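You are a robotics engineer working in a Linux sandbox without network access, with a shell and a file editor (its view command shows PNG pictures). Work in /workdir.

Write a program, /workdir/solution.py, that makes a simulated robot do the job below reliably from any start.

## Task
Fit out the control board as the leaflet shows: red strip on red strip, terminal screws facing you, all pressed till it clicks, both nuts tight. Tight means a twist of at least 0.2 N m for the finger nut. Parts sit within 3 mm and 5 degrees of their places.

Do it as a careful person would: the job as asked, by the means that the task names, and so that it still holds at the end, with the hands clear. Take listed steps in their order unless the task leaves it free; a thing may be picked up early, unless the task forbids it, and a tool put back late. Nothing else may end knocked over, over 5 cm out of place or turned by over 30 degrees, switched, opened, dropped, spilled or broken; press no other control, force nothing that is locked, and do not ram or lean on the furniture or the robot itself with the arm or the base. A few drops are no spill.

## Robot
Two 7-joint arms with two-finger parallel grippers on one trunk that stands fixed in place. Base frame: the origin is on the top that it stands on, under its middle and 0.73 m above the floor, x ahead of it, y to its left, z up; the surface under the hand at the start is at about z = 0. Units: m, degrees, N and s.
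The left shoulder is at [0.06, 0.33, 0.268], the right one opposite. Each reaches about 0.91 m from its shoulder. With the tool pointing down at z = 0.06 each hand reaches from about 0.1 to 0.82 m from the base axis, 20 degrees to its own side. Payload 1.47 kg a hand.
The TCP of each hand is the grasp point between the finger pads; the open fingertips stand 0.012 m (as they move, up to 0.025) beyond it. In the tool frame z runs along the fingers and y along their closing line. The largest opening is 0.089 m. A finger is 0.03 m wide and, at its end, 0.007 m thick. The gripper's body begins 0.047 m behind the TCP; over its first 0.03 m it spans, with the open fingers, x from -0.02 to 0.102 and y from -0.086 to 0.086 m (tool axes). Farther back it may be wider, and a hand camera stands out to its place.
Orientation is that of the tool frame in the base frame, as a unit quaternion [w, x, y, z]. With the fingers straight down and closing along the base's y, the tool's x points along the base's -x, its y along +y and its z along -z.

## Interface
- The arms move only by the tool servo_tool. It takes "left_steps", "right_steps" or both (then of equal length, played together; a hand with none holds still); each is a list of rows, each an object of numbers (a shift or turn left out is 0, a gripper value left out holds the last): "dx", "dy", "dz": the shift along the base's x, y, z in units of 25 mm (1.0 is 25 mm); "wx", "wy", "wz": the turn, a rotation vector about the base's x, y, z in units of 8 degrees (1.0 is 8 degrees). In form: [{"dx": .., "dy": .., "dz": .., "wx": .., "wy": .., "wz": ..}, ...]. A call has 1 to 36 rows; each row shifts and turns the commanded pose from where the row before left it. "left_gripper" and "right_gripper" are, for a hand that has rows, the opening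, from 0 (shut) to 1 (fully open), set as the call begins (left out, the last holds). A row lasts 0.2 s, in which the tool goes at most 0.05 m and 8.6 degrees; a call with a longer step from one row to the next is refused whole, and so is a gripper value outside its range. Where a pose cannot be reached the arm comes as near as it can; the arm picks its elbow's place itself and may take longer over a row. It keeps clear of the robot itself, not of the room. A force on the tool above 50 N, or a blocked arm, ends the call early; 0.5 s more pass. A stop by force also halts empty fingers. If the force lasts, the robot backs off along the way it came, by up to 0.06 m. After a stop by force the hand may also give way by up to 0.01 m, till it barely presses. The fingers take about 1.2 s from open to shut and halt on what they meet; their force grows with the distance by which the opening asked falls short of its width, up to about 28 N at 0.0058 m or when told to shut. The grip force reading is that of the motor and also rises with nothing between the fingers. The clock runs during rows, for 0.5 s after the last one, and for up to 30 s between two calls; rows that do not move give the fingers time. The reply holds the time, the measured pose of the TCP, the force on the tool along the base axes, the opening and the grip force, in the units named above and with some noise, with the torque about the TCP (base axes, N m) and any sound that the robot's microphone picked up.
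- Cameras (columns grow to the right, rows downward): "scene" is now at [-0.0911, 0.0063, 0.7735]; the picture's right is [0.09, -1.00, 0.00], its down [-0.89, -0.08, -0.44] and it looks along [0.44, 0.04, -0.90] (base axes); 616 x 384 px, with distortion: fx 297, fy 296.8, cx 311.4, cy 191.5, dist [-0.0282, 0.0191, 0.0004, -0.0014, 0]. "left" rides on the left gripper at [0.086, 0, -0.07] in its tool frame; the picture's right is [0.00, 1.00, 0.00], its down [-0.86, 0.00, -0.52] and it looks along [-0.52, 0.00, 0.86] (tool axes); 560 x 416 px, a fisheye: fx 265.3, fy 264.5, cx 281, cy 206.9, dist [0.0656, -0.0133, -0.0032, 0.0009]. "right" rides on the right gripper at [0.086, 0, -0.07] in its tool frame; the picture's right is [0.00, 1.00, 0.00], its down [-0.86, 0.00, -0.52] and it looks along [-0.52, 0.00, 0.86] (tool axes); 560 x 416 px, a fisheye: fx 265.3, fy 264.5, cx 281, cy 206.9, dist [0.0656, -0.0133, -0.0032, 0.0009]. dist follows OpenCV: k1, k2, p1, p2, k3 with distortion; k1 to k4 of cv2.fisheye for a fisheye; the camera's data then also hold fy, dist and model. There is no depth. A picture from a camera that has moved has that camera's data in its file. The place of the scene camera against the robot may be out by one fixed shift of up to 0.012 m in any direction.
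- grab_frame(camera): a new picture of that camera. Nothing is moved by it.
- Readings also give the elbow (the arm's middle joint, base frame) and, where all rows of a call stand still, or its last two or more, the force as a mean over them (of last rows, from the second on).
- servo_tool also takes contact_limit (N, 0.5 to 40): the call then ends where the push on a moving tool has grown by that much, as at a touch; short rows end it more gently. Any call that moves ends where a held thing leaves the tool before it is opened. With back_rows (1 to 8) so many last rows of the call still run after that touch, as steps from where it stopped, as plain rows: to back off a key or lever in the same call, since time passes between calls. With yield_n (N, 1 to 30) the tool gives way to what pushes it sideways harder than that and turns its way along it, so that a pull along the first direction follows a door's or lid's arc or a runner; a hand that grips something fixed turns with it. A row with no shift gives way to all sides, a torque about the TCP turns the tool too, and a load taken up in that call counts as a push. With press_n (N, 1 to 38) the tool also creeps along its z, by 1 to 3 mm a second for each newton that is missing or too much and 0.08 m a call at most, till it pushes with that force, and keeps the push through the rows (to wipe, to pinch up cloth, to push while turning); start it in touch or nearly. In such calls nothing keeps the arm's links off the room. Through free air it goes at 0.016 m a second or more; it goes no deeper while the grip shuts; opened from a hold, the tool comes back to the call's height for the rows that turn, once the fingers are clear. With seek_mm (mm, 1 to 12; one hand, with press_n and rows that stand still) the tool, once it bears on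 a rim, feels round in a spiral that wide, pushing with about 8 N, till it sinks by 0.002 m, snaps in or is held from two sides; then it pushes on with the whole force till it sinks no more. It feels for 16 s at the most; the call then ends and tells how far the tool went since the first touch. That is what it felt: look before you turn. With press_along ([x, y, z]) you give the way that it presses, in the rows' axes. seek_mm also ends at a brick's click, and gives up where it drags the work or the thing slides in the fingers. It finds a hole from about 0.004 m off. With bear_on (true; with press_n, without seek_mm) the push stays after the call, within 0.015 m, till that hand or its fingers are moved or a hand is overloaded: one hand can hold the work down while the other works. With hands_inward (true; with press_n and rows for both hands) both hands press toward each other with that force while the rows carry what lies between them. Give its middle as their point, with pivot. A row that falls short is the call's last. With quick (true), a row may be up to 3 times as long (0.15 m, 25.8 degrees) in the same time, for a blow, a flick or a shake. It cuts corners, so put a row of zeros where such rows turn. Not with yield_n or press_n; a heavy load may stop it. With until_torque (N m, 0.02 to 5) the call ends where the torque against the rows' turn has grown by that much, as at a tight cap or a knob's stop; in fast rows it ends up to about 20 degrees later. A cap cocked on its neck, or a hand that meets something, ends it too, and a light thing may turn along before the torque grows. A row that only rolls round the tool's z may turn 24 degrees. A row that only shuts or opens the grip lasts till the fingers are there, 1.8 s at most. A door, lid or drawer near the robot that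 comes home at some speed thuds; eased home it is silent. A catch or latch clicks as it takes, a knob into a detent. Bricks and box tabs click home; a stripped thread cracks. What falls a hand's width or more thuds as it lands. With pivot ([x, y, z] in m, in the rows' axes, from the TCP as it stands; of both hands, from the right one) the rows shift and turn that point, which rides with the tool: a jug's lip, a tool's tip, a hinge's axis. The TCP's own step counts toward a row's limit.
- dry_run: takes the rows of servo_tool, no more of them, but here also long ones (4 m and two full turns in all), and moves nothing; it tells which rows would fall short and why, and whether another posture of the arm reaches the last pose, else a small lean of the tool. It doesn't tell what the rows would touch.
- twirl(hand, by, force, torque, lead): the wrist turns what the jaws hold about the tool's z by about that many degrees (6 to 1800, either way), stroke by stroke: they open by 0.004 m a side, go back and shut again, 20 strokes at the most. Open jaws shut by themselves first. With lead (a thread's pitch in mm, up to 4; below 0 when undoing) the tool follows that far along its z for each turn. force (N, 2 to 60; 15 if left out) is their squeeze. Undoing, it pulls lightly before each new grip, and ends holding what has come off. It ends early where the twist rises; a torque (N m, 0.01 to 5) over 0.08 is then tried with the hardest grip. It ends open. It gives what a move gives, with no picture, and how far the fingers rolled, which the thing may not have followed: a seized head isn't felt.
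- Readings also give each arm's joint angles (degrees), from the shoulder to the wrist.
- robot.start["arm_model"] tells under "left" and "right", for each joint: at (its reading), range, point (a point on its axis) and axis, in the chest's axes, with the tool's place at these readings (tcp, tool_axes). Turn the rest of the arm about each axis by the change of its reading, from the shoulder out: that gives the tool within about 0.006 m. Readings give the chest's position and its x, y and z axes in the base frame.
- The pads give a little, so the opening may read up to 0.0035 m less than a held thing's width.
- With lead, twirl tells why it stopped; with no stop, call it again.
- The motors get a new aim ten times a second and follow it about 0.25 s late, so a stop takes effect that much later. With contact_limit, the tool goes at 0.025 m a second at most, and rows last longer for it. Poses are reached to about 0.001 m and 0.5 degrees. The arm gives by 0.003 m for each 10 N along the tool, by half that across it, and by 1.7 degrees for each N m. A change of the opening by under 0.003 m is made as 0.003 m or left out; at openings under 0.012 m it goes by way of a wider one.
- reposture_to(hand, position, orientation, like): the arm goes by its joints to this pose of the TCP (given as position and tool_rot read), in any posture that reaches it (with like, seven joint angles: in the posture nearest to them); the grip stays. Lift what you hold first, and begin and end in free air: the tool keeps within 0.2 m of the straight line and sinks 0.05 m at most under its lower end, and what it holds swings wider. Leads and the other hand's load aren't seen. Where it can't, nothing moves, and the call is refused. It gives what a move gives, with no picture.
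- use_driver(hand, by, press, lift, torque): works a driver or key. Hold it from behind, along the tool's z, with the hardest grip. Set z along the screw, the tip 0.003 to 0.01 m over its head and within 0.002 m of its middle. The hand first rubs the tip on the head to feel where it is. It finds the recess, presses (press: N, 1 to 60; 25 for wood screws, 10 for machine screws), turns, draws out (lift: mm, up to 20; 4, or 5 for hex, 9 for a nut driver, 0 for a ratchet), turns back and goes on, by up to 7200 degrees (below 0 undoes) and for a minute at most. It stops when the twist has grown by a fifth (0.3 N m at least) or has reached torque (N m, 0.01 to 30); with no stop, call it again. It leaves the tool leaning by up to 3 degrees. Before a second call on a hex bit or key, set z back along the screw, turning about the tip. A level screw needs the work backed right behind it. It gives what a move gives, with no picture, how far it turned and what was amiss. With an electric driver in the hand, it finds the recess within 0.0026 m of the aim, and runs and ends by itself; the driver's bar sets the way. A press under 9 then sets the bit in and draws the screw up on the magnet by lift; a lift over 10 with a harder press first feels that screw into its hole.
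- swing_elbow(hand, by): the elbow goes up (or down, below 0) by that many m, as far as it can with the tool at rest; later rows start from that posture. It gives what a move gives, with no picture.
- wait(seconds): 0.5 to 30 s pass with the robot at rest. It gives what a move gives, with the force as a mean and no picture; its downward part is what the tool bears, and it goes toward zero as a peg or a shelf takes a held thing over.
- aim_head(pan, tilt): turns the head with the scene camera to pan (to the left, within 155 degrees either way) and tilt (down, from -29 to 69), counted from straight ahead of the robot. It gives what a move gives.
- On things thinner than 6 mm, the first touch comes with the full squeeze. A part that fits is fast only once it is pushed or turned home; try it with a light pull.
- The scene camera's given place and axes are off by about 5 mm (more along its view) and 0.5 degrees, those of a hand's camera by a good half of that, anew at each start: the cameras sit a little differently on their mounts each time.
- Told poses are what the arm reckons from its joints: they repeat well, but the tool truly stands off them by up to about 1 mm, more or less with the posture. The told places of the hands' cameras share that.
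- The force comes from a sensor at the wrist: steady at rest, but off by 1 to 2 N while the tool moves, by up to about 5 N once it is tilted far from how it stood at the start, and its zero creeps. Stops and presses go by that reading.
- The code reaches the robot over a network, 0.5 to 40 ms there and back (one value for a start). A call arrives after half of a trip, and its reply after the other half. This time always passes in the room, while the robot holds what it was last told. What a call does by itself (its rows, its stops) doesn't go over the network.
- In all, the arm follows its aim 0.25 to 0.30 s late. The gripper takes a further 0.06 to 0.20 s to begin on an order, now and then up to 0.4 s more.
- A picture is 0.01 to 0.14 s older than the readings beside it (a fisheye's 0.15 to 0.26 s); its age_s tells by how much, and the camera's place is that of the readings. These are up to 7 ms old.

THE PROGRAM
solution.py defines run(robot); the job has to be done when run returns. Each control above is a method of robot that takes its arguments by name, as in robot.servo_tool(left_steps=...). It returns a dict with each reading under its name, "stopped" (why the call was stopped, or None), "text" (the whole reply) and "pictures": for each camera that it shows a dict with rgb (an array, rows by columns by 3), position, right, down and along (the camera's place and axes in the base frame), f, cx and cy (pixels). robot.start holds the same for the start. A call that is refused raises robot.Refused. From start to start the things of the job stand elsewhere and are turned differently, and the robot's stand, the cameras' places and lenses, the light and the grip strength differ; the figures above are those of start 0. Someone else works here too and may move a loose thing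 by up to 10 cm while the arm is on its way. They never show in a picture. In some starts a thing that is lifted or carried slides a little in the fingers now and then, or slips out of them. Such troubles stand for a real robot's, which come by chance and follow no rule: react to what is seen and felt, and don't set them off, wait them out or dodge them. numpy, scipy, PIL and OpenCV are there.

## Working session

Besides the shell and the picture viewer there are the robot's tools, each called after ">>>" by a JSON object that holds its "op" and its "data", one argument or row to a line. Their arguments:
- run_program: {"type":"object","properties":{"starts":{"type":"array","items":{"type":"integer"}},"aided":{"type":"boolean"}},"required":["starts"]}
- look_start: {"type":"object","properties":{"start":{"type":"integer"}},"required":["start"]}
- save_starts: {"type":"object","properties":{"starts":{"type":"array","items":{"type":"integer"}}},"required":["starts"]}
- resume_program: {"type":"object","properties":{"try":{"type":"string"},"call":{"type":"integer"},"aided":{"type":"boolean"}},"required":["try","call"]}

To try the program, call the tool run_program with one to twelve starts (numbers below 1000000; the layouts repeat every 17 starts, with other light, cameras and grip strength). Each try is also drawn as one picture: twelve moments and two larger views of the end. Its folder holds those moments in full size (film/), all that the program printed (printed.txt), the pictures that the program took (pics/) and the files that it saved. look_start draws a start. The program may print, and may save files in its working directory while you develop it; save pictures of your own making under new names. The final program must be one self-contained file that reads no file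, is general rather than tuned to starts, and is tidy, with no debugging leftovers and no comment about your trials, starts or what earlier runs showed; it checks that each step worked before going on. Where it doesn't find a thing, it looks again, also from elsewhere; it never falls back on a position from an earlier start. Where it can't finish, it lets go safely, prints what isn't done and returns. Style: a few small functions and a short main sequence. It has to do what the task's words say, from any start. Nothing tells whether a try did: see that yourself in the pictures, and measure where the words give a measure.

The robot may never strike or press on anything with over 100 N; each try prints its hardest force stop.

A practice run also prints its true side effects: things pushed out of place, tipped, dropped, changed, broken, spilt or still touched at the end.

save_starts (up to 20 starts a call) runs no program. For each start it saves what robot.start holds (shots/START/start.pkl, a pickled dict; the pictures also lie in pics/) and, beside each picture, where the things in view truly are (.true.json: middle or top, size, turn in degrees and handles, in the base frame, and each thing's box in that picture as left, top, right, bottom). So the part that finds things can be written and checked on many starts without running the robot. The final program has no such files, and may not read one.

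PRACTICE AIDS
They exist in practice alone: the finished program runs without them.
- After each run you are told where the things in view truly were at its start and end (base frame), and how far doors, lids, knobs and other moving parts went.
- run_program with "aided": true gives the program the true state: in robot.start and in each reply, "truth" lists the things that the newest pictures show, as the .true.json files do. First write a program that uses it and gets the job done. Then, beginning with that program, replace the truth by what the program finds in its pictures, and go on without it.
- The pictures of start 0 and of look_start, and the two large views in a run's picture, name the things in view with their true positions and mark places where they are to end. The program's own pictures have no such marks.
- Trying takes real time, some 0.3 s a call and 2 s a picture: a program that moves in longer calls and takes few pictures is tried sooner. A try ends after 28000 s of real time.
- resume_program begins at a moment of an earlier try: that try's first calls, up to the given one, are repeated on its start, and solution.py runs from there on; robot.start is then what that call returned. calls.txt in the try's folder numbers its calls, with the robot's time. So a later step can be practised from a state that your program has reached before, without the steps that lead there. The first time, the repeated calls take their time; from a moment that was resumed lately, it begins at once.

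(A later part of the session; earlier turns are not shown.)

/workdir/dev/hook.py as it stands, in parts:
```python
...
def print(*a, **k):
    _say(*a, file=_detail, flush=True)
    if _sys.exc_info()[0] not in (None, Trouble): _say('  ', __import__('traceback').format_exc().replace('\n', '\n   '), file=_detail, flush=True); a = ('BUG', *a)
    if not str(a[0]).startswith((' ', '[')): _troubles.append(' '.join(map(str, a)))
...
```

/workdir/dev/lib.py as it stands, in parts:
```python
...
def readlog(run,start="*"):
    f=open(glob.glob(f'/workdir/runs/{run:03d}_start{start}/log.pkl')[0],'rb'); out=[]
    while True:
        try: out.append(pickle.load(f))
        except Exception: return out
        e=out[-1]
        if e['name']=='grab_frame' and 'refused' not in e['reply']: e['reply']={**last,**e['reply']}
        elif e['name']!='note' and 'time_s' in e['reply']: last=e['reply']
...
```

>>> {"op": "run_program", "data": {
  "starts": [18,20,26,27,30,31,32,33,63],
  "aided": true
}}

```text
start 18: the program ran to its end; ended at 2111 s after 990 calls; force stops 0; side effects: none; picture: runs/022_start18/film.png
truly, at the start (base frame, m): bridge pillar middle [0.133, 0.128, 0.013], turned 15.0 degrees; bridge pillar middle [0.531, 0.228, 0.013], turned -61.0 degrees; fan bridge middle [0.305, 0.201, 0.007], turned -14.0 degrees; blue motor driver middle [0.333, -0.334, 0.007], turned 79.0 degrees; blue motor driver middle [0.223, -0.073, 0.007], turned -131.0 degrees; blue motor driver middle [0.196, 0.098, 0.007], turned 123.0 degrees; blue motor driver middle [0.12, 0.07, 0.007], turned -134.0 degrees; gold motor driver middle [0.141, -0.255, 0.007], turned 64.0 degrees; gold motor driver middle [0.178, -0.062, 0.007], turned 43.0 degrees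; radio module middle [0.309, 0.346, 0.007], turned -125.0 degrees; ten amp fuse middle [0.2, -0.317, 0.002], turned 148.0 degrees; fifteen amp fuse middle [0.393, -0.191, 0.006], turned -88.0 degrees; twenty amp fuse middle [0.481, -0.306, 0.002], turned -156.0 degrees; terminal block middle [0.189, 0.001, 0.006], turned 16.0 degrees; terminal block middle [0.435, 0.085, 0.006], turned -83.0 degrees; terminal block middle [0.301, -0.22, 0.006], turned -1.0 degrees
truly, at the end (base frame, m): bridge pillar middle [0.374, -0.077, 0.027], turned -147.0 degrees; bridge pillar middle [0.373, 0.116, 0.027], turned -103.0 degrees; fan bridge middle [0.373, 0.02, 0.047], turned 90.0 degrees; blue motor driver middle [0.374, 0.09, 0.024], turned -90.0 degrees; radio module middle [0.334, -0.022, 0.019], turned -90.0 degrees; ten amp fuse middle [0.304, 0.092, 0.021], turned 90.0 degrees; fifteen amp fuse middle [0.304, 0.066, 0.021], turned 90.0 degrees; twenty amp fuse middle [0.304, 0.04, 0.021], turned -90.0 degrees; terminal block middle [0.3, -0.05, 0.021], turned -90.0 degrees; terminal block middle [0.3, -0.022, 0.021], turned -90.0 degrees; terminal block middle [0.3, 0.006, 0.021], turned -90.0 degrees; finger nut middle [0.374, -0.076, 0.05], turned 107.0 degrees; finger nut middle [0.374, 0.116, 0.05], turned -20.0 degrees; sun gear middle [0.332, -0.524, 0.018], turned -90.0 degrees; planet gear middle [0.252, -0.524, 0.006], turned -90.0 degrees; gear drive base middle [0.325, -0.69, 0.02], turned -90.0 degrees
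1 troubles; 15 A fuse: the left fingers shut to 0.0 mm, not to 18.9 mm calls 990 real 3262 cpu 375 MB 404

start 20: the program ran to its end; ended at 4144 s after 2211 calls; force stops 0; side effects: none; picture: runs/022_start20/film.png
truly, at the start (base frame, m): bridge pillar middle [0.136, -0.049, 0.013], turned -105.0 degrees; bridge pillar middle [0.353, 0.098, 0.013], turned -163.0 degrees; fan bridge middle [0.249, 0.172, 0.007], turned 1.0 degrees; blue motor driver middle [0.121, 0.064, 0.007], turned -66.0 degrees; blue motor driver middle [0.097, -0.021, 0.007], turned 10.0 degrees; blue motor driver middle [0.207, 0.117, 0.007], turned 81.0 degrees; blue motor driver middle [0.322, 0.052, 0.008], turned 151.0 degrees; gold motor driver middle [0.302, -0.337, 0.007], turned 174.0 degrees; gold motor driver middle [0.269, -0.395, 0.007], turned -23.0 degrees; radio module middle [0.09, 0.164, 0.007], turned 75.0 degrees; ten amp fuse middle [0.169, -0.18, 0.002], turned -8.0 degrees; fifteen amp fuse middle [0.37, -0.19, 0.002], turned 34.0 degrees; twenty amp fuse middle [0.133, -0.248, 0.002], turned -22.0 degrees; terminal block middle [0.173, -0.221, 0.006], turned -21.0 degrees; terminal block middle [0.366, -0.088, 0.006], turned 21.0 degrees; terminal block middle [0.083, -0.135, 0.006], turned 152.0 degrees
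truly, at the end (base frame, m): bridge pillar middle [0.136, -0.049, 0.013], turned -105.0 degrees; bridge pillar middle [0.353, 0.098, 0.013], turned -163.0 degrees; fan bridge middle [0.249, 0.172, 0.007], turned 1.0 degrees; blue motor driver middle [0.274, -0.016, 0.024], turned -90.0 degrees; blue motor driver middle [0.274, 0.012, 0.024], turned -89.0 degrees; blue motor driver middle [0.274, -0.044, 0.024], turned -89.0 degrees; blue motor driver middle [0.274, 0.04, 0.024], turned -89.0 degrees; gold motor driver middle [0.619, -0.43, 0.01], turned 75.0 degrees; gold motor driver middle [0.274, -0.072, 0.024], turned -89.0 degrees; radio module middle [0.09, 0.164, 0.007], turned 75.0 degrees; ten amp fuse middle [0.169, -0.18, 0.002], turned -8.0 degrees; fifteen amp fuse middle [0.37, -0.19, 0.002], turned 34.0 degrees; twenty amp fuse middle [0.133, -0.248, 0.002], turned -22.0 degrees; terminal block middle [0.173, -0.221, 0.006], turned -21.0 degrees; terminal block middle [0.366, -0.088, 0.006], turned 21.0 degrees; terminal block middle [0.083, -0.135, 0.006], turned 152.0 degrees
16 troubles; Stopped: 14 attempts at the gold driver have failed. Not fitted: gold driver, radio module, 10 A fuse, 15 A fuse, 20 A fuse, terminal block, terminal  calls 2211 real 6127 cpu 966 MB 411

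start 26: the program ran to its end; ended at 3231 s after 1712 calls; force stops 0; side effects: none; picture: runs/022_start26/film.png
truly, at the start (base frame, m): bridge pillar middle [0.228, 0.007, 0.013], turned 13.0 degrees; bridge pillar middle [0.269, 0.241, 0.013], turned -92.0 degrees; fan bridge middle [0.093, 0.162, 0.007], turned -109.0 degrees; blue motor driver middle [0.505, -0.318, 0.007], turned 74.0 degrees; blue motor driver middle [0.45, -0.06, 0.007], turned 73.0 degrees; blue motor driver middle [0.093, -0.152, 0.007], turned -169.0 degrees; blue motor driver middle [0.222, 0.066, 0.007], turned 68.0 degrees; gold motor driver middle [0.147, -0.021, 0.007], turned -104.0 degrees; gold motor driver middle [0.233, -0.3, 0.007], turned -169.0 degrees; radio module middle [0.466, 0.069, 0.007], turned -120.0 degrees; ten amp fuse middle [0.202, -0.095, 0.002], turned -177.0 degrees; fifteen amp fuse middle [0.232, -0.038, 0.002], turned 15.0 degrees; twenty amp fuse middle [0.42, 0.097, 0.002], turned -162.0 degrees; terminal block middle [0.288, -0.193, 0.006], turned 165.0 degrees; terminal block middle [0.39, -0.325, 0.006], turned 115.0 degrees; terminal block middle [0.392, -0.116, 0.01], turned 99.0 degrees
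truly, at the end (base frame, m): bridge pillar middle [0.373, 0.116, 0.027], turned -20.0 degrees; bridge pillar middle [0.374, -0.076, 0.027], turned 154.0 degrees; fan bridge middle [0.373, 0.019, 0.047], turned 90.0 degrees; radio module middle [0.334, -0.022, 0.019], turned -90.0 degrees; ten amp fuse middle [0.304, 0.092, 0.021], turned -90.0 degrees; fifteen amp fuse middle [0.304, 0.066, 0.021], turned -90.0 degrees; twenty amp fuse middle [0.304, 0.04, 0.021], turned 90.0 degrees; terminal block middle [0.3, -0.05, 0.021], turned -90.0 degrees; terminal block middle [0.3, 0.006, 0.021], turned -90.0 degrees; terminal block middle [0.3, -0.022, 0.021], turned -90.0 degrees; finger nut middle [0.374, -0.076, 0.053], turned -47.0 degrees; finger nut middle [0.374, 0.116, 0.05], turned -165.0 degrees; sun gear middle [0.332, -0.524, 0.018], turned -90.0 degrees; planet gear middle [0.252, -0.524, 0.006], turned -90.0 degrees; gear drive base middle [0.325, -0.69, 0.02], turned -90.0 degrees; planet gear middle [0.252, -0.442, 0.006], turned -83.0 degrees
23 troubles; Stopped: 14 attempts at the finger nut have failed. Not fitted: finger nut. calls 1712 real 4855 cpu 532 MB 426

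start 27: the program ran to its end; ended at 2375 s after 1092 calls; force stops 0; side effects: none; picture: runs/022_start27/film.png
truly, at the start (base frame, m): bridge pillar middle [0.336, 0.166, 0.013], turned -124.0 degrees; bridge pillar middle [0.182, 0.079, 0.013], turned 169.0 degrees; fan bridge middle [0.099, 0.183, 0.007], turned 176.0 degrees; blue motor driver middle [0.422, 0.001, 0.007], turned -178.0 degrees; blue motor driver middle [0.197, -0.132, 0.007], turned -137.0 degrees; blue motor driver middle [0.403, -0.257, 0.007], turned 19.0 degrees; blue motor driver middle [0.171, -0.321, 0.007], turned -166.0 degrees; gold motor driver middle [0.203, -0.202, 0.007], turned -34.0 degrees; gold motor driver middle [0.166, 0.038, 0.007], turned -1.0 degrees; radio module middle [0.235, 0.195, 0.007], turned 78.0 degrees; ten amp fuse middle [0.375, 0.05, 0.002], turned 143.0 degrees; fifteen amp fuse middle [0.166, -0.233, 0.002], turned 12.0 degrees; twenty amp fuse middle [0.103, -0.244, 0.002], turned -82.0 degrees; terminal block middle [0.423, 0.078, 0.006], turned 171.0 degrees; terminal block middle [0.244, -0.197, 0.006], turned 175.0 degrees; terminal block middle [0.407, -0.064, 0.006], turned 40.0 degrees
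truly, at the end (base frame, m): bridge pillar middle [0.324, -0.076, 0.027], turned -95.0 degrees; fan bridge middle [0.323, 0.02, 0.047], turned -90.0 degrees; radio module middle [0.284, -0.022, 0.019], turned -90.0 degrees; ten amp fuse middle [0.254, 0.092, 0.021], turned -90.0 degrees; fifteen amp fuse middle [0.254, 0.066, 0.021], turned -91.0 degrees; twenty amp fuse middle [0.254, 0.04, 0.021], turned -90.0 degrees; terminal block middle [0.25, -0.05, 0.021], turned -90.0 degrees; terminal block middle [0.25, -0.022, 0.021], turned -90.0 degrees; terminal block middle [0.25, 0.006, 0.021], turned -90.0 degrees; finger nut middle [0.324, 0.116, 0.05], turned 120.0 degrees; finger nut middle [0.324, -0.076, 0.05], turned 158.0 degrees; sun gear middle [0.282, -0.524, 0.018], turned -90.0 degrees; planet gear middle [0.202, -0.524, 0.006], turned -90.0 degrees; gear drive base middle [0.275, -0.69, 0.02], turned -90.0 degrees; planet gear middle [0.284, -0.442, 0.006], turned -76.0 degrees; planet gear middle [0.202, -0.442, 0.006], turned -83.0 degrees
4 troubles; fan bridge: the right fingers shut to 39.9 mm, not to 44.0 mm calls 1092 real 3798 cpu 384 MB 445

start 30: the program ran to its end; ended at 2289 s after 1153 calls; force stops 0; side effects: none; picture: runs/022_start30/film.png
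truly, at the start (base frame, m): bridge pillar middle [0.276, -0.034, 0.013], turned -113.0 degrees; bridge pillar middle [0.368, 0.166, 0.013], turned 89.0 degrees; fan bridge middle [0.161, 0.105, 0.007], turned -68.0 degrees; blue motor driver middle [0.225, -0.182, 0.007], turned 17.0 degrees; blue motor driver middle [0.461, -0.249, 0.007], turned -123.0 degrees; blue motor driver middle [0.164, -0.193, 0.007], turned -154.0 degrees; blue motor driver middle [0.542, -0.438, 0.007], turned -144.0 degrees; gold motor driver middle [0.25, -0.349, 0.007], turned -146.0 degrees; gold motor driver middle [0.227, -0.3, 0.007], turned 175.0 degrees; radio module middle [0.276, 0.004, 0.007], turned 85.0 degrees; ten amp fuse middle [0.166, -0.326, 0.002], turned -31.0 degrees; fifteen amp fuse middle [0.277, -0.405, 0.002], turned 52.0 degrees; twenty amp fuse middle [0.455, -0.146, 0.002], turned 136.0 degrees; terminal block middle [0.417, -0.041, 0.006], turned -55.0 degrees; terminal block middle [0.396, -0.327, 0.01], turned -36.0 degrees; terminal block middle [0.498, -0.398, 0.006], turned -77.0 degrees
truly, at the end (base frame, m): bridge pillar middle [0.374, -0.276, 0.027], turned -15.0 degrees; fan bridge middle [0.373, -0.179, 0.047], turned -90.0 degrees; radio module middle [0.334, -0.222, 0.019], turned -90.0 degrees; ten amp fuse middle [0.304, -0.108, 0.021], turned -91.0 degrees; fifteen amp fuse middle [0.304, -0.134, 0.021], turned -90.0 degrees; twenty amp fuse middle [0.304, -0.16, 0.021], turned 90.0 degrees; terminal block middle [0.3, -0.194, 0.021], turned -90.0 degrees; terminal block middle [0.3, -0.222, 0.021], turned -90.0 degrees; terminal block middle [0.3, -0.25, 0.021], turned -90.0 degrees; finger nut middle [0.374, -0.276, 0.05],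 turned 136.0 degrees; finger nut middle [0.374, -0.084, 0.05], turned -2.0 degrees; planet gear middle [0.252, -0.642, 0.006], turned -83.0 degrees; planet gear middle [0.334, -0.642, 0.006], turned -76.0 degrees; sun gear middle [0.332, -0.724, 0.018], turned -90.0 degrees; planet gear middle [0.252, -0.724, 0.006], turned -90.0 degrees; motor lead plug middle [0.187, 0.427, 0.005], turned -90.0 degrees
5 troubles; terminal block: the right hand was stopped: stopped (right hand): the held thing left the tool; the commanded pose is now the measured one calls 1153 real 3637 cpu 363 MB 404

start 31: the program ran to its end; ended at 2942 s after 1456 calls; force stops 0; side effects: none; picture: runs/022_start31/film.png
truly, at the start (base frame, m): bridge pillar middle [0.19, -0.017, 0.013], turned 176.0 degrees; bridge pillar middle [0.457, 0.042, 0.013], turned -63.0 degrees; fan bridge middle [0.342, 0.209, 0.007], turned -2.0 degrees; blue motor driver middle [0.177, -0.222, 0.007], turned -119.0 degrees; blue motor driver middle [0.262, -0.359, 0.007], turned 49.0 degrees; blue motor driver middle [0.463, -0.098, 0.007], turned -124.0 degrees; blue motor driver middle [0.533, -0.229, 0.007], turned -74.0 degrees; gold motor driver middle [0.101, -0.235, 0.007], turned -120.0 degrees; gold motor driver middle [0.201, -0.322, 0.007], turned -50.0 degrees; radio module middle [0.46, 0.09, 0.007], turned 20.0 degrees; ten amp fuse middle [0.24, -0.091, 0.002], turned -79.0 degrees; fifteen amp fuse middle [0.219, -0.23, 0.002], turned 122.0 degrees; twenty amp fuse middle [0.445, -0.141, 0.004], turned -34.0 degrees; terminal block middle [0.226, -0.039, 0.006], turned -55.0 degrees; terminal block middle [0.465, -0.204, 0.006], turned -96.0 degrees; terminal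 block middle [0.457, 0.002, 0.006], turned 106.0 degrees
truly, at the end (base frame, m): bridge pillar middle [0.374, -0.076, 0.027], turned -13.0 degrees; fan bridge middle [0.374, 0.019, 0.047], turned 90.0 degrees; radio module middle [0.334, -0.022, 0.019], turned -90.0 degrees; ten amp fuse middle [0.304, 0.092, 0.021], turned -91.0 degrees; fifteen amp fuse middle [0.304, 0.066, 0.021], turned -91.0 degrees; twenty amp fuse middle [0.304, 0.04, 0.021], turned 90.0 degrees; terminal block middle [0.3, 0.006, 0.021], turned -90.0 degrees; terminal block middle [0.3, -0.05, 0.021], turned -90.0 degrees; terminal block middle [0.3, -0.022, 0.021], turned -90.0 degrees; finger nut middle [0.374, -0.076, 0.05], turned -19.0 degrees; finger nut middle [0.374, 0.116, 0.05], turned -12.0 degrees; sun gear middle [0.332, -0.524, 0.018], turned -90.0 degrees; planet gear middle [0.252, -0.524, 0.006], turned -90.0 degrees; gear drive base middle [0.325, -0.69, 0.02], turned -90.0 degrees; planet gear middle [0.252, -0.442, 0.006], turned -83.0 degrees; planet gear middle [0.334, -0.442, 0.006], turned -76.0 degrees
5 troubles; pillar: the pillar is no longer where it was seen calls 1456 real 4687 cpu 560 MB 407

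start 32: the program ran to its end; ended at 4255 s after 2319 calls; force stops 0; side effects: none; picture: runs/022_start32/film.png
truly, at the start (base frame, m): bridge pillar middle [0.464, 0.346, 0.013], turned 11.0 degrees; bridge pillar middle [0.146, 0.272, 0.013], turned 157.0 degrees; fan bridge middle [0.196, 0.16, 0.007], turned -149.0 degrees; blue motor driver middle [0.289, -0.119, 0.007], turned -17.0 degrees; blue motor driver middle [0.15, -0.016, 0.007], turned 168.0 degrees; blue motor driver middle [0.42, -0.045, 0.008], turned -122.0 degrees; blue motor driver middle [0.467, 0.106, 0.007], turned -148.0 degrees; gold motor driver middle [0.474, -0.214, 0.007], turned -41.0 degrees; gold motor driver middle [0.259, -0.203, 0.007], turned 9.0 degrees; radio module middle [0.328, 0.263, 0.007], turned 61.0 degrees; ten amp fuse middle [0.357, 0.15, 0.002], turned -32.0 degrees; fifteen amp fuse middle [0.39, -0.188, 0.006], turned -153.0 degrees; twenty amp fuse middle [0.351, -0.325, 0.002], turned 4.0 degrees; terminal block middle [0.218, -0.061, 0.006], turned 143.0 degrees; terminal block middle [0.289, -0.286, 0.006], turned 138.0 degrees; terminal block middle [0.472, -0.04, 0.006], turned -130.0 degrees
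truly, at the end (base frame, m): bridge pillar middle [0.464, 0.346, 0.013], turned 11.0 degrees; bridge pillar middle [0.146, 0.272, 0.013], turned 157.0 degrees; fan bridge middle [0.196, 0.16, 0.007], turned -149.0 degrees; blue motor driver middle [0.374, 0.034, 0.024], turned -90.0 degrees; blue motor driver middle [0.374, 0.062, 0.024], turned -90.0 degrees; blue motor driver middle [0.374, 0.006, 0.024], turned -90.0 degrees; blue motor driver middle [0.374, 0.09, 0.024], turned -90.0 degrees; gold motor driver middle [0.374, -0.05, 0.024], turned -90.0 degrees; gold motor driver middle [0.374, -0.022, 0.024], turned -90.0 degrees; radio module middle [0.334, -0.022, 0.019], turned -90.0 degrees; ten amp fuse middle [0.304, 0.092, 0.021], turned 90.0 degrees; fifteen amp fuse middle [0.304, 0.066, 0.021], turned 91.0 degrees; twenty amp fuse middle [0.354, 0.04, 0.02], turned -86.0 degrees; terminal block middle [0.218, -0.061, 0.006], turned 143.0 degrees; terminal block middle [0.289, -0.286, 0.006], turned 138.0 degrees; terminal block middle [0.472, -0.04, 0.006], turned -130.0 degrees
23 troubles; Stopped: 14 attempts at the 20 A fuse have failed. Not fitted: 20 A fuse, terminal block, terminal block, terminal block, pillar, pillar, fan bridge,  calls 2319 real 6430 cpu 1034 MB 410

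start 33: the program ran to its end; ended at 2509 s after 1360 calls; force stops 0; side effects: none; picture: runs/022_start33/film.png
truly, at the start (base frame, m): bridge pillar middle [0.086, 0.104, 0.013], turned 162.0 degrees; bridge pillar middle [0.161, 0.111, 0.013], turned -112.0 degrees; fan bridge middle [0.35, 0.243, 0.007], turned -176.0 degrees; blue motor driver middle [0.103, -0.182, 0.007], turned -44.0 degrees; blue motor driver middle [0.318, 0.181, 0.007], turned 111.0 degrees; blue motor driver middle [0.073, -0.08, 0.007], turned -122.0 degrees; blue motor driver middle [0.254, -0.243, 0.007], turned -121.0 degrees; gold motor driver middle [0.508, -0.319, 0.007], turned 74.0 degrees; gold motor driver middle [0.186, -0.293, 0.007], turned 79.0 degrees; radio module middle [0.315, 0.352, 0.007], turned 152.0 degrees; ten amp fuse middle [0.244, 0.033, 0.002], turned -35.0 degrees; fifteen amp fuse middle [0.453, -0.031, 0.002], turned -19.0 degrees; twenty amp fuse middle [0.169, 0.043, 0.002], turned 145.0 degrees; terminal block middle [0.206, -0.12, 0.006], turned -139.0 degrees; terminal block middle [0.289, -0.16, 0.006], turned -107.0 degrees; terminal block middle [0.491, -0.269, 0.006], turned -157.0 degrees
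truly, at the end (base frame, m): bridge pillar middle [0.374, -0.076, 0.027], turned -133.0 degrees; bridge pillar middle [0.374, 0.116, 0.027], turned -156.0 degrees; fan bridge middle [0.374, 0.02, 0.047], turned -90.0 degrees; blue motor driver middle [0.374, 0.09, 0.024], turned -90.0 degrees; radio module middle [0.334, -0.022, 0.019], turned -90.0 degrees; ten amp fuse middle [0.304, 0.092, 0.021], turned 90.0 degrees; fifteen amp fuse middle [0.304, 0.066, 0.021], turned 90.0 degrees; twenty amp fuse middle [0.304, 0.04, 0.021], turned -90.0 degrees; terminal block middle [0.3, -0.05, 0.021], turned -90.0 degrees; terminal block middle [0.3, -0.022, 0.021], turned -90.0 degrees; terminal block middle [0.3, 0.006, 0.021], turned -90.0 degrees; finger nut middle [0.28, 0.211, 0.007], turned -137.0 degrees; finger nut middle [0.374, 0.116, 0.055], turned -65.0 degrees; sun gear middle [0.332, -0.524, 0.018], turned -90.0 degrees; planet gear middle [0.252, -0.524, 0.006], turned -90.0 degrees; gear drive base middle [0.325, -0.69, 0.02], turned -90.0 degrees
22 troubles; Stopped: 14 attempts at the finger nut have failed. Not fitted: finger nut, finger nut. calls 1360 real 3869 cpu 481 MB 425

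start 63: the program ran to its end; ended at 2073 s after 952 calls; force stops 0; side effects: none; picture: runs/022_start63/film.png
truly, at the start (base frame, m): bridge pillar middle [0.308, 0.176, 0.013], turned -45.0 degrees; bridge pillar middle [0.11, 0.151, 0.013], turned -116.0 degrees; fan bridge middle [0.301, 0.069, 0.007], turned 159.0 degrees; blue motor driver middle [0.056, -0.428, 0.007], turned -43.0 degrees; blue motor driver middle [0.408, -0.094, 0.007], turned -93.0 degrees; blue motor driver middle [0.093, -0.205, 0.007], turned 44.0 degrees; blue motor driver middle [0.451, -0.386, 0.007], turned 89.0 degrees; gold motor driver middle [0.12, -0.403, 0.007], turned 147.0 degrees; gold motor driver middle [0.233, -0.377, 0.007], turned 50.0 degrees; radio module middle [0.164, -0.04, 0.007], turned 97.0 degrees; ten amp fuse middle [0.196, -0.188, 0.002], turned 164.0 degrees; fifteen amp fuse middle [0.375, -0.488, 0.002], turned -34.0 degrees; twenty amp fuse middle [0.118, -0.052, 0.002], turned 55.0 degrees; terminal block middle [0.163, -0.167, 0.006], turned -13.0 degrees; terminal block middle [0.416, -0.273, 0.006], turned 68.0 degrees; terminal block middle [0.171, -0.33, 0.006], turned -162.0 degrees
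truly, at the end (base frame, m): bridge pillar middle [0.324, -0.226, 0.027], turned 47.0 degrees; fan bridge middle [0.324, -0.131, 0.047], turned -90.0 degrees; radio module middle [0.284, -0.172, 0.019], turned -90.0 degrees; ten amp fuse middle [0.254, -0.058, 0.021], turned -90.0 degrees; fifteen amp fuse middle [0.254, -0.084, 0.021], turned -91.0 degrees; twenty amp fuse middle [0.254, -0.11, 0.021], turned -90.0 degrees; terminal block middle [0.25, -0.172, 0.021], turned -90.0 degrees; terminal block middle [0.25, -0.144, 0.021], turned -90.0 degrees; terminal block middle [0.25, -0.2, 0.021], turned -90.0 degrees; finger nut middle [0.324, -0.226, 0.05], turned -90.0 degrees; finger nut middle [0.324, -0.034, 0.05], turned 147.0 degrees; planet gear middle [0.284, -0.592, 0.006], turned -76.0 degrees; sun gear middle [0.282, -0.674, 0.018], turned -90.0 degrees; planet gear middle [0.202, -0.592, 0.006], turned -83.0 degrees; planet gear middle [0.202, -0.674, 0.006], turned -90.0 degrees; ring gear middle [0.416, -0.625, 0.006], turned -90.0 degrees
truly, parts that move: light switch rocker turns from -7 (shut) to 7 (open) degrees: 7 at the start, 7 to 7 on the way, 7 at the end
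0 troubles; [] calls 952 real 3238 cpu 362 MB 379
```

```bash
cd /workdir/dev; cat tr.sh; for s in 18 27 30 31; do echo == $s; grep -v '^ \|^\[' ../runs/022_start$s/detail.txt | cut -c1-150; done; echo; sed -n '/\[s16\]/,$p' ../runs/022_start26/detail.txt | cut -c1-220 | head -60
```

```text
#!/bin/bash
# troubles of a run
for d in /workdir/runs/$1_start*; do echo "== ${d##*start}"; awk '/^\[/{l=$1; next} /^ /{n=$2; next} {print l" "n" "$0}' $d/detail.txt | sed 's/the //g; s/; commanded pose.*//; s/stopped[^:]*: //g' | cut -c1-120 | uniq -c -f2; done
== 18
15 A fuse: the left fingers shut to 0.0 mm, not to 18.9 mm
== 27
blue driver: reposture_to was refused: it found no way there; nothing moved
gold driver: the left hand was stopped: stopped (left hand): the held thing left the tool; the commanded pose is now the measured one
terminal block: the terminal block has left the left hand
fan bridge: the right fingers shut to 39.9 mm, not to 44.0 mm
== 30
blue driver: the blue driver is no longer where it was seen
10 A fuse: the right fingers shut to 0.0 mm, not to 23.9 mm
15 A fuse: the 15 A fuse does not come up
20 A fuse: reposture_to was refused: it found no way there; nothing moved
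terminal block: the right hand was stopped: stopped (right hand): the held thing left the tool; the commanded pose is now the measured one
== 31
radio module: the radio module is no longer where it was seen
10 A fuse: something is in the way of the 10 A fuse
20 A fuse: the 20 A fuse is no longer where it was seen
terminal block: the right hand was stopped: stopped (right hand): the held thing left the tool; the commanded pose is now the measured one
pillar: the pillar is no longer where it was seen

[s16] call 1007 t=1750 real=2730 cpu=309
   study 1016 finger nut [249. 182.   7.] views 2 [('finger', 1060, 0.8), ('finger', 949, 0.78), ('finger', 900, 0.76)]
   take 1022 finger nut [251. 184.   6.] right fit pitch 0
   track 1030 [-0.7  0.1 -0. ] match 0.78
   enter 1030 right ok pecks 1 [ 0.6 -0.1  5.7] tool[-0.1  0.5] F[ 2. -1.  3.] o25.9
   finish 1033 ok calls 8 [ 0.6  0.1 -0.3] tool[ 0.2 -0.6] F[ 0.  0. -0.] o38.8
[s17] call 1043 t=1970 real=2965 cpu=325
   study 1049 finger nut [520. 271.   7.] views 1 [('finger', 416, 0.8), ('finger', 385, 0.82), ('finger', 383, 0.79)]
   take 1052 finger nut [520. 272.   7.] left fit pitch 0
   track 1061 [ 0.5 -0.2 -0.4] match 0.74
   enter 1061 left ok pecks 1 [0.4 0.5 5.9] tool[-0.1 -0.6] F[-2.  2.  4.] o25.9
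   finish 1064 FAIL calls 12 [-0.7  1.   5.5] tool[-1.3  0.3] F[-0.  1.  1.] o0.0
finger nut: the nut does not go down and come tight: ['the grip shut on nothing', 'the jaws are shut, and hold nothing', 'the jaws are shut, and hold nothing']
   study 1146 finger nut [ 729. -276.    7.] views 1 []
   study 1149 finger nut [ 733. -260.   13.] views 1 []
   study 1152 finger nut [ 581. -246.   13.] views 1 []
   study 1189 finger nut [ 597. -249.    7.] views 1 []
   study 1193 finger nut [-23. -48.  10.] views 1 []
   study 1200 finger nut [-47.  41.  10.] views 1 []
   study 1239 finger nut [407. -83.  13.] views 1 []
   study 1243 finger nut [-52. -35.  10.] views 1 []
   study 1248 finger nut [ 711. -263.   13.] views 1 []
finger nut: no loose finger nut is to be found
   study 1315 finger nut [398. -84.   7.] views 1 []
   study 1320 finger nut [ 27. -55.   7.] views 1 []
   study 1326 finger nut [-48. -38.   7.] views 1 []
   study 1330 finger nut [ 711. -265.   10.] views 1 []
   study 1365 finger nut [ 719. -270.   13.] views 1 []
   study 1370 finger nut [ 587. -487.   13.] views 1 []
finger nut: no loose finger nut is to be found
   study 1439 finger nut [381. -74.  57.] views 1 [('finger', 417, 0.9), ('finger', 361, 0.88), ('finger', 347, 0.88)]
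finger nut: zero-size array to reduction operation minimum which has no identity
   Traceback (most recent call last):
     File "solution.py", line 1862, in persist
       return task()
     File "solution.py", line 1882, in <lambda>
       persist(bench, lambda: fit_part(bench, steps[0]), steps[0])
                              ~~~~~~~~^^^^^^^^^^^^^^^^^
     File "solution.py", line 1822, in fit_part
       arm = fetch(bench, step.kind, bench.board @ step.socket)
     File "solution.py", line 1672, in fetch
       arm, hold, part = aim(bench, kind, seat)
                         ~~~^^^^^^^^^^^^^^^^^^^
     File "solution.py", line 1491, in aim
       plan = best_hold(bench, part, seat)
     File "solution.py", line 1461, in best_hold
       for hold in holds:
                   ^^^^^
     File "solution.py", line 1391, in side_holds
       lifts = SKIM - terrain.clearance(fingers[fingers[:, 2] < 0.045] + moves[:, None], 2)
                      ~~~~~~~~~~~~~~~~~^^^^^^^^^^^^^^^^^^^^^^^^^^^^^^^^^^^^^^^^^^^^^^^^^^^^
     File "solution.py", line 658, in clearance
       return (points[..., 2] - self.grown[margin][self.cells(points)]).min(-1)
              ~~~~~~~~~~~~~~~~~~~~~~~~~~~~~~~~~~~~~~~~~~~~~~~~~~~~~~~~~~~~~^^^^
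   ValueError: zero-size array to reduction operation minimum which has no identity
   
   study 1443 finger nut [373. -76.  52.] views 1 [('finger', 485, 0.9), ('finger', 430, 0.89), ('finger', 417, 0.89)]
finger nut: zero-size array to reduction operation minimum which has no identity
```

```bash
cd /workdir/dev; sed -n '/\[s15\]/,$p' ../runs/022_start33/detail.txt | cut -c1-260 | head -50
```

```text
[s15] call 803 t=1385 real=2251 cpu=259
   study 806 fan bridge [355. 241.   7.] views 1 [('fan br', 12332, 0.85)]
   take 810 fan bridge [350. 243.   7.] right fit pitch 0
   track 818 [0.2 0.1 0.1] match 0.78
   enter 818 right ok pecks 1 [-0.1  0.1  7.8] tool[ 0.1 -0. ] F[ 0.  1. -1.] o44.0
   finish 821 ok calls 3 [-0.7 -0.2  0.2] tool[-0.2 -0.7] F[0. 1. 1.] o44.0
[s16] call 826 t=1423 real=2303 cpu=265
   study 830 finger nut [257.  86.   7.] views 1 [('finger', 716, 0.85), ('finger', 692, 0.83), ('finger', 676, 0.85)]
   take 834 finger nut [256.  87.   7.] right fit pitch 0
   track 842 [-0.2  0.4 -0.1] match 0.69
   enter 842 right ok pecks 1 [0.1 0.1 5.9] tool[0.3 0.2] F[-1. -0.  3.] o25.9
   finish 845 FAIL calls 12 [ 0.2 -1.1  6.5] tool[ 1.2 -0.4] F[ 0. -0.  1.] o0.0
finger nut: the nut does not go down and come tight: ['the jaws are shut, and hold nothing', 'the jaws are shut, and hold nothing', 'the jaws are shut, and hold nothing']
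   study 896 finger nut [108. 222.   7.] views 1 [('finger', 565, 0.89), ('finger', 540, 0.91), ('finger', 508, 0.87)]
   take 900 finger nut [108. 219.   7.] left move pitch -31
   study 913 finger nut [280. 210.   7.] views 1 [('finger', 508, 0.84), ('finger', 414, 0.83), ('finger', 405, 0.81)]
   take 918 finger nut [281. 209.   7.] right fit pitch 0
   track 926 [ 0.3 -0.5 -0.2] match 0.7
   enter 926 right FAIL pecks 0 [-0.3  0.4 17. ] tool[ 0.3 -0.5] F[1. 0. 0.] o25.5
finger nut: something is in the way of the finger nut
   study 943 finger nut [280. 255.   7.] views 2 [('finger', 1000, 0.83), ('finger', 944, 0.81)]
   take 949 finger nut [280. 255.   7.] right fit pitch 0
   track 957 [0.  0.4 0.3] match 0.69
   enter 957 right FAIL pecks 0 [ 0.2 -0.2 17.5] tool[-0.7  0.6] F[1. 0. 0.] o25.9
finger nut: something is in the way of the finger nut
   study 1002 finger nut [278. 195.   7.] views 1 [('finger', 520, 0.84), ('finger', 428, 0.84), ('finger', 410, 0.81)]
   take 1007 finger nut [280. 195.   7.] right fit pitch 0
   track 1015 [-0.4 -0.  -0.1] match 0.71
   enter 1015 right FAIL pecks 0 [ 0.7 -0.6 17.1] tool[-0.5  0.5] F[0. 0. 0.] o25.5
finger nut: something is in the way of the finger nut
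   study 1026 finger nut [220.  15.   7.] views 1 [('finger', 579, 0.85), ('finger', 544, 0.86), ('finger', 539, 0.84)]
   take 1029 finger nut [221.  15.   6.] right fit pitch 0
   track 1037 [ 0.1 -0.2  0.2] match 0.68
   enter 1037 right FAIL pecks 0 [ 0.6  0.8 16.8] tool[ 0.8 -0.2] F[0. 0. 0.] o25.9
finger nut: something is in the way of the finger nut
   study 1048 finger nut [ 280. -150.    7.] views 1 [('finger', 611, 0.88), ('finger', 560, 0.87), ('finger', 552, 0.87)]
   take 1051 finger nut [ 280. -150.    7.] right fit pitch 0
   track 1059 [-0.1 -0.   0.2] match 0.68
   enter 1059 right FAIL pecks 0 [ 0.9  0.2 17.3] tool[0.8 0.6] F[0. 0. 0.] o25.5
finger nut: something is in the way of the finger nut
   study 1075 finger nut [280. 255.   7.] views 2 [('finger', 980, 0.82), ('finger', 925, 0.82), ('finger', 893, 0.8)]
   take 1081 finger nut [281. 255.   7.] right fit pitch 0
   track 1089 [-0.1  0.4 -0.4] match 0.72
   enter 1089 right FAIL pecks 0 [ 0.7  1.2 17.1] tool[1.1 0.5] F[0. 0. 0.] o25.5
finger nut: something is in the way of the finger nut
   study 1140 finger nut [279. 195.   7.] views 2 [('finger', 1092, 0.83), ('finger', 1007, 0.81)]
   take 1146 finger nut [281. 196.   7.] right fit pitch 0
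   track 1154 [-0.1 -0.1  0.4] match 0.69
   enter 1154 right FAIL pecks 0 [ 0.2  0.3 17.1] tool[0.1 0.2] F[0. 1. 0.] o25.9
finger nut: something is in the way of the finger nut
```

```bash
cd /workdir/dev; export OMP_NUM_THREADS=1 OPENBLAS_NUM_THREADS=1; cat calls.py; cat > t_c.py <<'E'
from lib import *
for st,a,z in ((33,842,857),(26,1061,1077),(26,1033,1042)):
    log=readlog(22,st); print('==',st)
    for e in log:
        if e['name']!='note' and a<e['n']<=z:
            r=e['reply']; sd=e['args'].get('hand') or ('left' if 'left_steps' in e['args'] else 'right')
            ar={k:(v if not k.endswith('steps') else len(v)) for k,v in e['args'].items() if k!='hand'}
            T=[np.array(t['centre'])*1000 for t in r.get('truth') or [] if t['name']=='finger nut']
            print(e['n'],e['name'],ar,round(r['time_s']),np.array(r[sd+'_position'])*1000,'o',r[sd+'_opening'],'g',r[sd+'_grip_force'],'F',r[sd+'_ft_force'],'T',r[sd+'_wrist_torque'],r.get('fingers rolled'),r['stopped'],[l for l in r['text'].splitlines() if l.startswith('heard')],T)
E
python3 t_c.py
```

```text
from lib import *
log=readlog(int(sys.argv[1]),sys.argv[2]); a,b=int(sys.argv[3]),int(sys.argv[4])
for e in log:
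    if e['name']!='note' and a<=e['n']<=b:
        r=e['reply']; A=e['args']; sd=A.get('hand') or A.get('camera') or ('left' if 'left_steps' in A else 'right')
        st=[s for s in e['stack'] if s not in('call','servo','<module>','run','_run_code','_run_module_code','run_path','picture','_run_module_as_main')]
        if 'refused' in r: print(e['n'],e['name'],r); continue
        if sd=='scene' or 'time_s' not in r: continue
        print(e['n'],f"{r['time_s']:.1f}",sd[0],'<'.join(st[:3]),len(A.get(sd+'_steps',[])),(np.array(r[sd+'_position'])*1000).round(1),np.round(r.get(sd+'_mean force',r[sd+'_ft_force']),1),round(r[sd+'_opening']*1000,1),(r.get('stopped') or '')[:40],r.get('sound',''))
        if len(sys.argv)>5: print(r['text'])
== 33
843 servo_tool {'right_steps': 9, 'contact_limit': 4.0} 1458 [374.  115.4  91.1] o 0.0259 g 24.9 F [0.5, 0.5, -0.3] T [-0.07, 0.07, 0.02] None None [] []
844 servo_tool {'right_steps': 2} 1459 [374.  115.2  88.9] o 0.0259 g 24.9 F [0.7, 0.5, -0.2] T [-0.08, 0.1, 0.02] None None [] []
845 servo_tool {'right_steps': 8} 1461 [373.7 115.7  84.8] o 0.0259 g 24.9 F [-0.6, -0.3, 2.7] T [-0.1, 0.14, 0.0] None None [] []
846 servo_tool {'right_steps': 6, 'press_n': 4, 'yield_n': 1} 1462 [373.7 115.7  84.8] o 0.0259 g 25.1 F [-1.0, -0.2, 4.8] T [-0.14, 0.11, 0.03] None None [] []
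847 servo_tool {'right_steps': 7, 'press_n': 4} 1464 [374.1 116.   84.6] o 0.0259 g 24.9 F [-0.1, 0.8, 5.1] T [-0.08, 0.04, 0.0] None None [] []
848 servo_tool {'right_steps': 4, 'press_n': 1, 'yield_n': 1} 1466 [374.1 116.   84.6] o 0.0259 g 24.8 F [2.3, 1.4, 2.1] T [-0.08, 0.04, -0.02] None None [] []
849 twirl {'by': 720, 'force': 15, 'torque': 0.3, 'lead': 1.0} 1532 [373.9 117.6  82.6] o 0.0389 g 0.0 F [0.5, 0.6, -0.4] T [-0.1, 0.08, 0.01] 502.0 None [] []
850 servo_tool {'right_steps': 3} 1533 [373.5 116.2  83.5] o 0.0389 g 0.1 F [0.5, 0.7, -0.3] T [-0.1, 0.07, 0.01] None None [] []
851 twirl {'by': 720, 'force': 15, 'torque': 0.3, 'lead': 1.0} 1536 [372.9 116.2  85.5] o 0.0 g 20.4 F [0.7, 0.3, 0.3] T [-0.09, 0.06, 0.01] 0.0 the jaws are shut, and hold nothing [] []
852 servo_tool {'right_steps': 3} 1537 [373.4 116.7  85.4] o 0.0 g 20.4 F [-0.9, -0.7, 3.5] T [-0.07, 0.12, 0.02] None None [] []
853 twirl {'by': 720, 'force': 25, 'torque': 0.3, 'lead': 1.0} 1539 [373.1 115.2  85.8] o 0.0 g 20.1 F [0.2, 0.5, 0.7] T [-0.09, 0.11, 0.02] 0.0 the jaws are shut, and hold nothing [] []
854 servo_tool {'right_steps': 3} 1540 [374.4 116.6  85.2] o 0.0 g 20.0 F [-1.4, -1.7, 5.4] T [-0.11, 0.14, 0.04] None None [] []
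855 twirl {'by': 720, 'force': 35, 'torque': 0.3, 'lead': 1.0} 1542 [373.3 116.1  85.5] o 0.0 g 20.3 F [0.6, 0.3, 0.3] T [-0.1, 0.06, 0.01] 0.0 the jaws are shut, and hold nothing [] []
856 servo_tool {'right_steps': 3} 1543 [374.1 116.7  85.5] o 0.0 g 20.3 F [-1.9, -0.8, 5.1] T [-0.06, 0.14, 0.04] None None [] []
857 twirl {'by': -1080, 'force': 25, 'lead': -1.0} 1545 [373.9 115.5  85.4] o 0.0 g 20.4 F [0.3, -0.1, 0.8] T [-0.11, 0.08, 0.01] 0.0 the jaws are shut, and hold nothing [] []
== 26
1062 servo_tool {'left_steps': 9, 'contact_limit': 4.0} 2007 [375.5 -76.3  90.6] o 0.0259 g 28.1 F [-0.1, 0.1, -0.2] T [0.0, -0.02, -0.02] None None [] []
1063 servo_tool {'left_steps': 2} 2008 [375.6 -76.   88.5] o 0.0259 g 27.9 F [-0.2, 0.1, -0.1] T [-0.01, -0.04, -0.01] None None [] []
1064 servo_tool {'left_steps': 7} 2010 [375.  -76.2  84.7] o 0.0259 g 27.5 F [-2.2, 2.0, 4.1] T [0.02, 0.0, 0.0] None None [] []
1065 servo_tool {'left_steps': 6, 'press_n': 4, 'yield_n': 1} 2012 [374.9 -76.2  84.7] o 0.0259 g 27.5 F [0.3, -0.8, 2.8] T [0.07, -0.02, -0.01] None None [] []
1066 servo_tool {'left_steps': 7, 'press_n': 4} 2014 [373.7 -76.6  84.2] o 0.0259 g 28.0 F [-3.3, 0.2, 4.1] T [-0.02, 0.02, 0.01] None None [] []
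1067 servo_tool {'left_steps': 4, 'press_n': 1, 'yield_n': 1} 2015 [373.6 -76.6  84.2] o 0.0259 g 27.7 F [-1.5, 0.3, 2.8] T [-0.02, -0.06, -0.03] None None [] []
1068 twirl {'by': 720, 'force': 15, 'torque': 0.3, 'lead': 1.0} 2067 [373.4 -76.7  82.6] o 0.0388 g 0.0 F [-0.2, 0.4, 0.0] T [-0.05, -0.02, -0.02] 720.0 None [] []
1069 servo_tool {'left_steps': 3} 2068 [373.4 -76.7  82.6] o 0.0388 g 0.0 F [-0.1, 0.3, 0.0] T [-0.04, -0.01, -0.02] None None [] []
1070 twirl {'by': 720, 'force': 15, 'torque': 0.3, 'lead': 1.0} 2109 [374.8 -76.1  84.4] o 0.0 g 22.1 F [-0.2, 0.2, 0.1] T [-0.01, -0.03, -0.02] 351.0 the grip shut on nothing [] []
1071 servo_tool {'left_steps': 3} 2111 [374.7 -76.2  84.4] o 0.0 g 22.8 F [-0.6, 2.6, 5.2] T [-0.03, -0.01, -0.03] None None [] []
1072 twirl {'by': 720, 'force': 25, 'torque': 0.3, 'lead': 1.0} 2113 [373.  -75.8  84.2] o 0.0 g 22.4 F [-0.2, 0.4, 0.6] T [-0.01, -0.02, -0.01] 0.0 the jaws are shut, and hold nothing [] []
1073 servo_tool {'left_steps': 3} 2114 [374.  -76.7  84.4] o 0.0 g 22.2 F [-1.8, 2.8, 6.3] T [-0.01, 0.05, -0.02] None None [] []
1074 twirl {'by': 720, 'force': 35, 'torque': 0.3, 'lead': 1.0} 2116 [373.7 -75.4  84.3] o 0.0 g 21.8 F [-0.6, 0.2, 0.5] T [-0.02, 0.0, -0.02] 0.0 the jaws are shut, and hold nothing [] []
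1075 servo_tool {'left_steps': 3} 2117 [374.5 -76.8  84.2] o 0.0 g 22.9 F [-1.3, 3.6, 6.4] T [-0.02, 0.05, -0.03] None None [] []
1076 twirl {'by': -1080, 'force': 25, 'lead': -1.0} 2119 [372.6 -76.2  84.3] o 0.0 g 22.7 F [-0.1, 0.7, 0.6] T [-0.04, -0.01, -0.02] 0.0 the jaws are shut, and hold nothing [] []
1077 servo_tool {'left_steps': 14} 2123 [375.3 -76.4 131.2] o 0.0 g 22.4 F [-0.1, 0.2, -0.2] T [-0.02, -0.02, -0.02] None None [] []
== 26
1034 servo_tool {'right_steps': 6, 'press_n': 4, 'yield_n': 1} 1809 [374.2 115.6  78.5] o 0.0259 g 27.9 F [0.8, 0.4, 3.5] T [-0.03, 0.09, -0.04] None None [] []
1035 servo_tool {'right_steps': 7, 'press_n': 4} 1811 [373.2 115.6  78.1] o 0.0259 g 28.0 F [-1.6, 0.3, 3.6] T [-0.03, 0.03, 0.01] None None [] []
1036 servo_tool {'right_steps': 4, 'press_n': 1, 'yield_n': 1} 1812 [373.2 115.6  78.1] o 0.0259 g 28.4 F [-1.9, 0.1, 1.2] T [0.05, 0.05, 0.0] None None [] []
1037 twirl {'by': 720, 'force': 15, 'torque': 0.3, 'lead': 1.0} 1863 [374.  115.8  75.5] o 0.0388 g 0.1 F [-0.2, 0.0, -0.2] T [0.01, 0.0, -0.03] 720.0 None [] []
1038 servo_tool {'right_steps': 3} 1864 [372.9 115.6  76.5] o 0.0388 g 0.1 F [0.2, -0.1, -0.1] T [0.02, 0.06, -0.02] None None [] []
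1039 twirl {'by': 720, 'force': 15, 'torque': 0.3, 'lead': 1.0} 1916 [373.8 115.3  74.9] o 0.0388 g 0.2 F [0.2, 0.1, -0.2] T [0.0, 0.05, -0.03] 720.0 None [] []
1040 servo_tool {'right_steps': 3} 1918 [372.6 115.3  73.6] o 0.0388 g 0.0 F [0.3, 0.3, -0.1] T [-0.02, 0.05, -0.03] None None [] []
1041 twirl {'by': 720, 'force': 15, 'torque': 0.3, 'lead': 1.0} 1968 [373.4 115.2  72.5] o 0.0388 g 0.0 F [0.1, 0.0, -0.3] T [0.0, 0.02, -0.03] 630.0 the twist at the wrist rose to the torque asked for [] []
1042 servo_tool {'right_steps': 1, 'right_gripper': 0.5045045045045045} 1969 [373.3 115.1  72.4] o 0.0448 g 0.0 F [0.1, 0.1, -0.3] T [0.0, 0.02, -0.03] None None [] []
```

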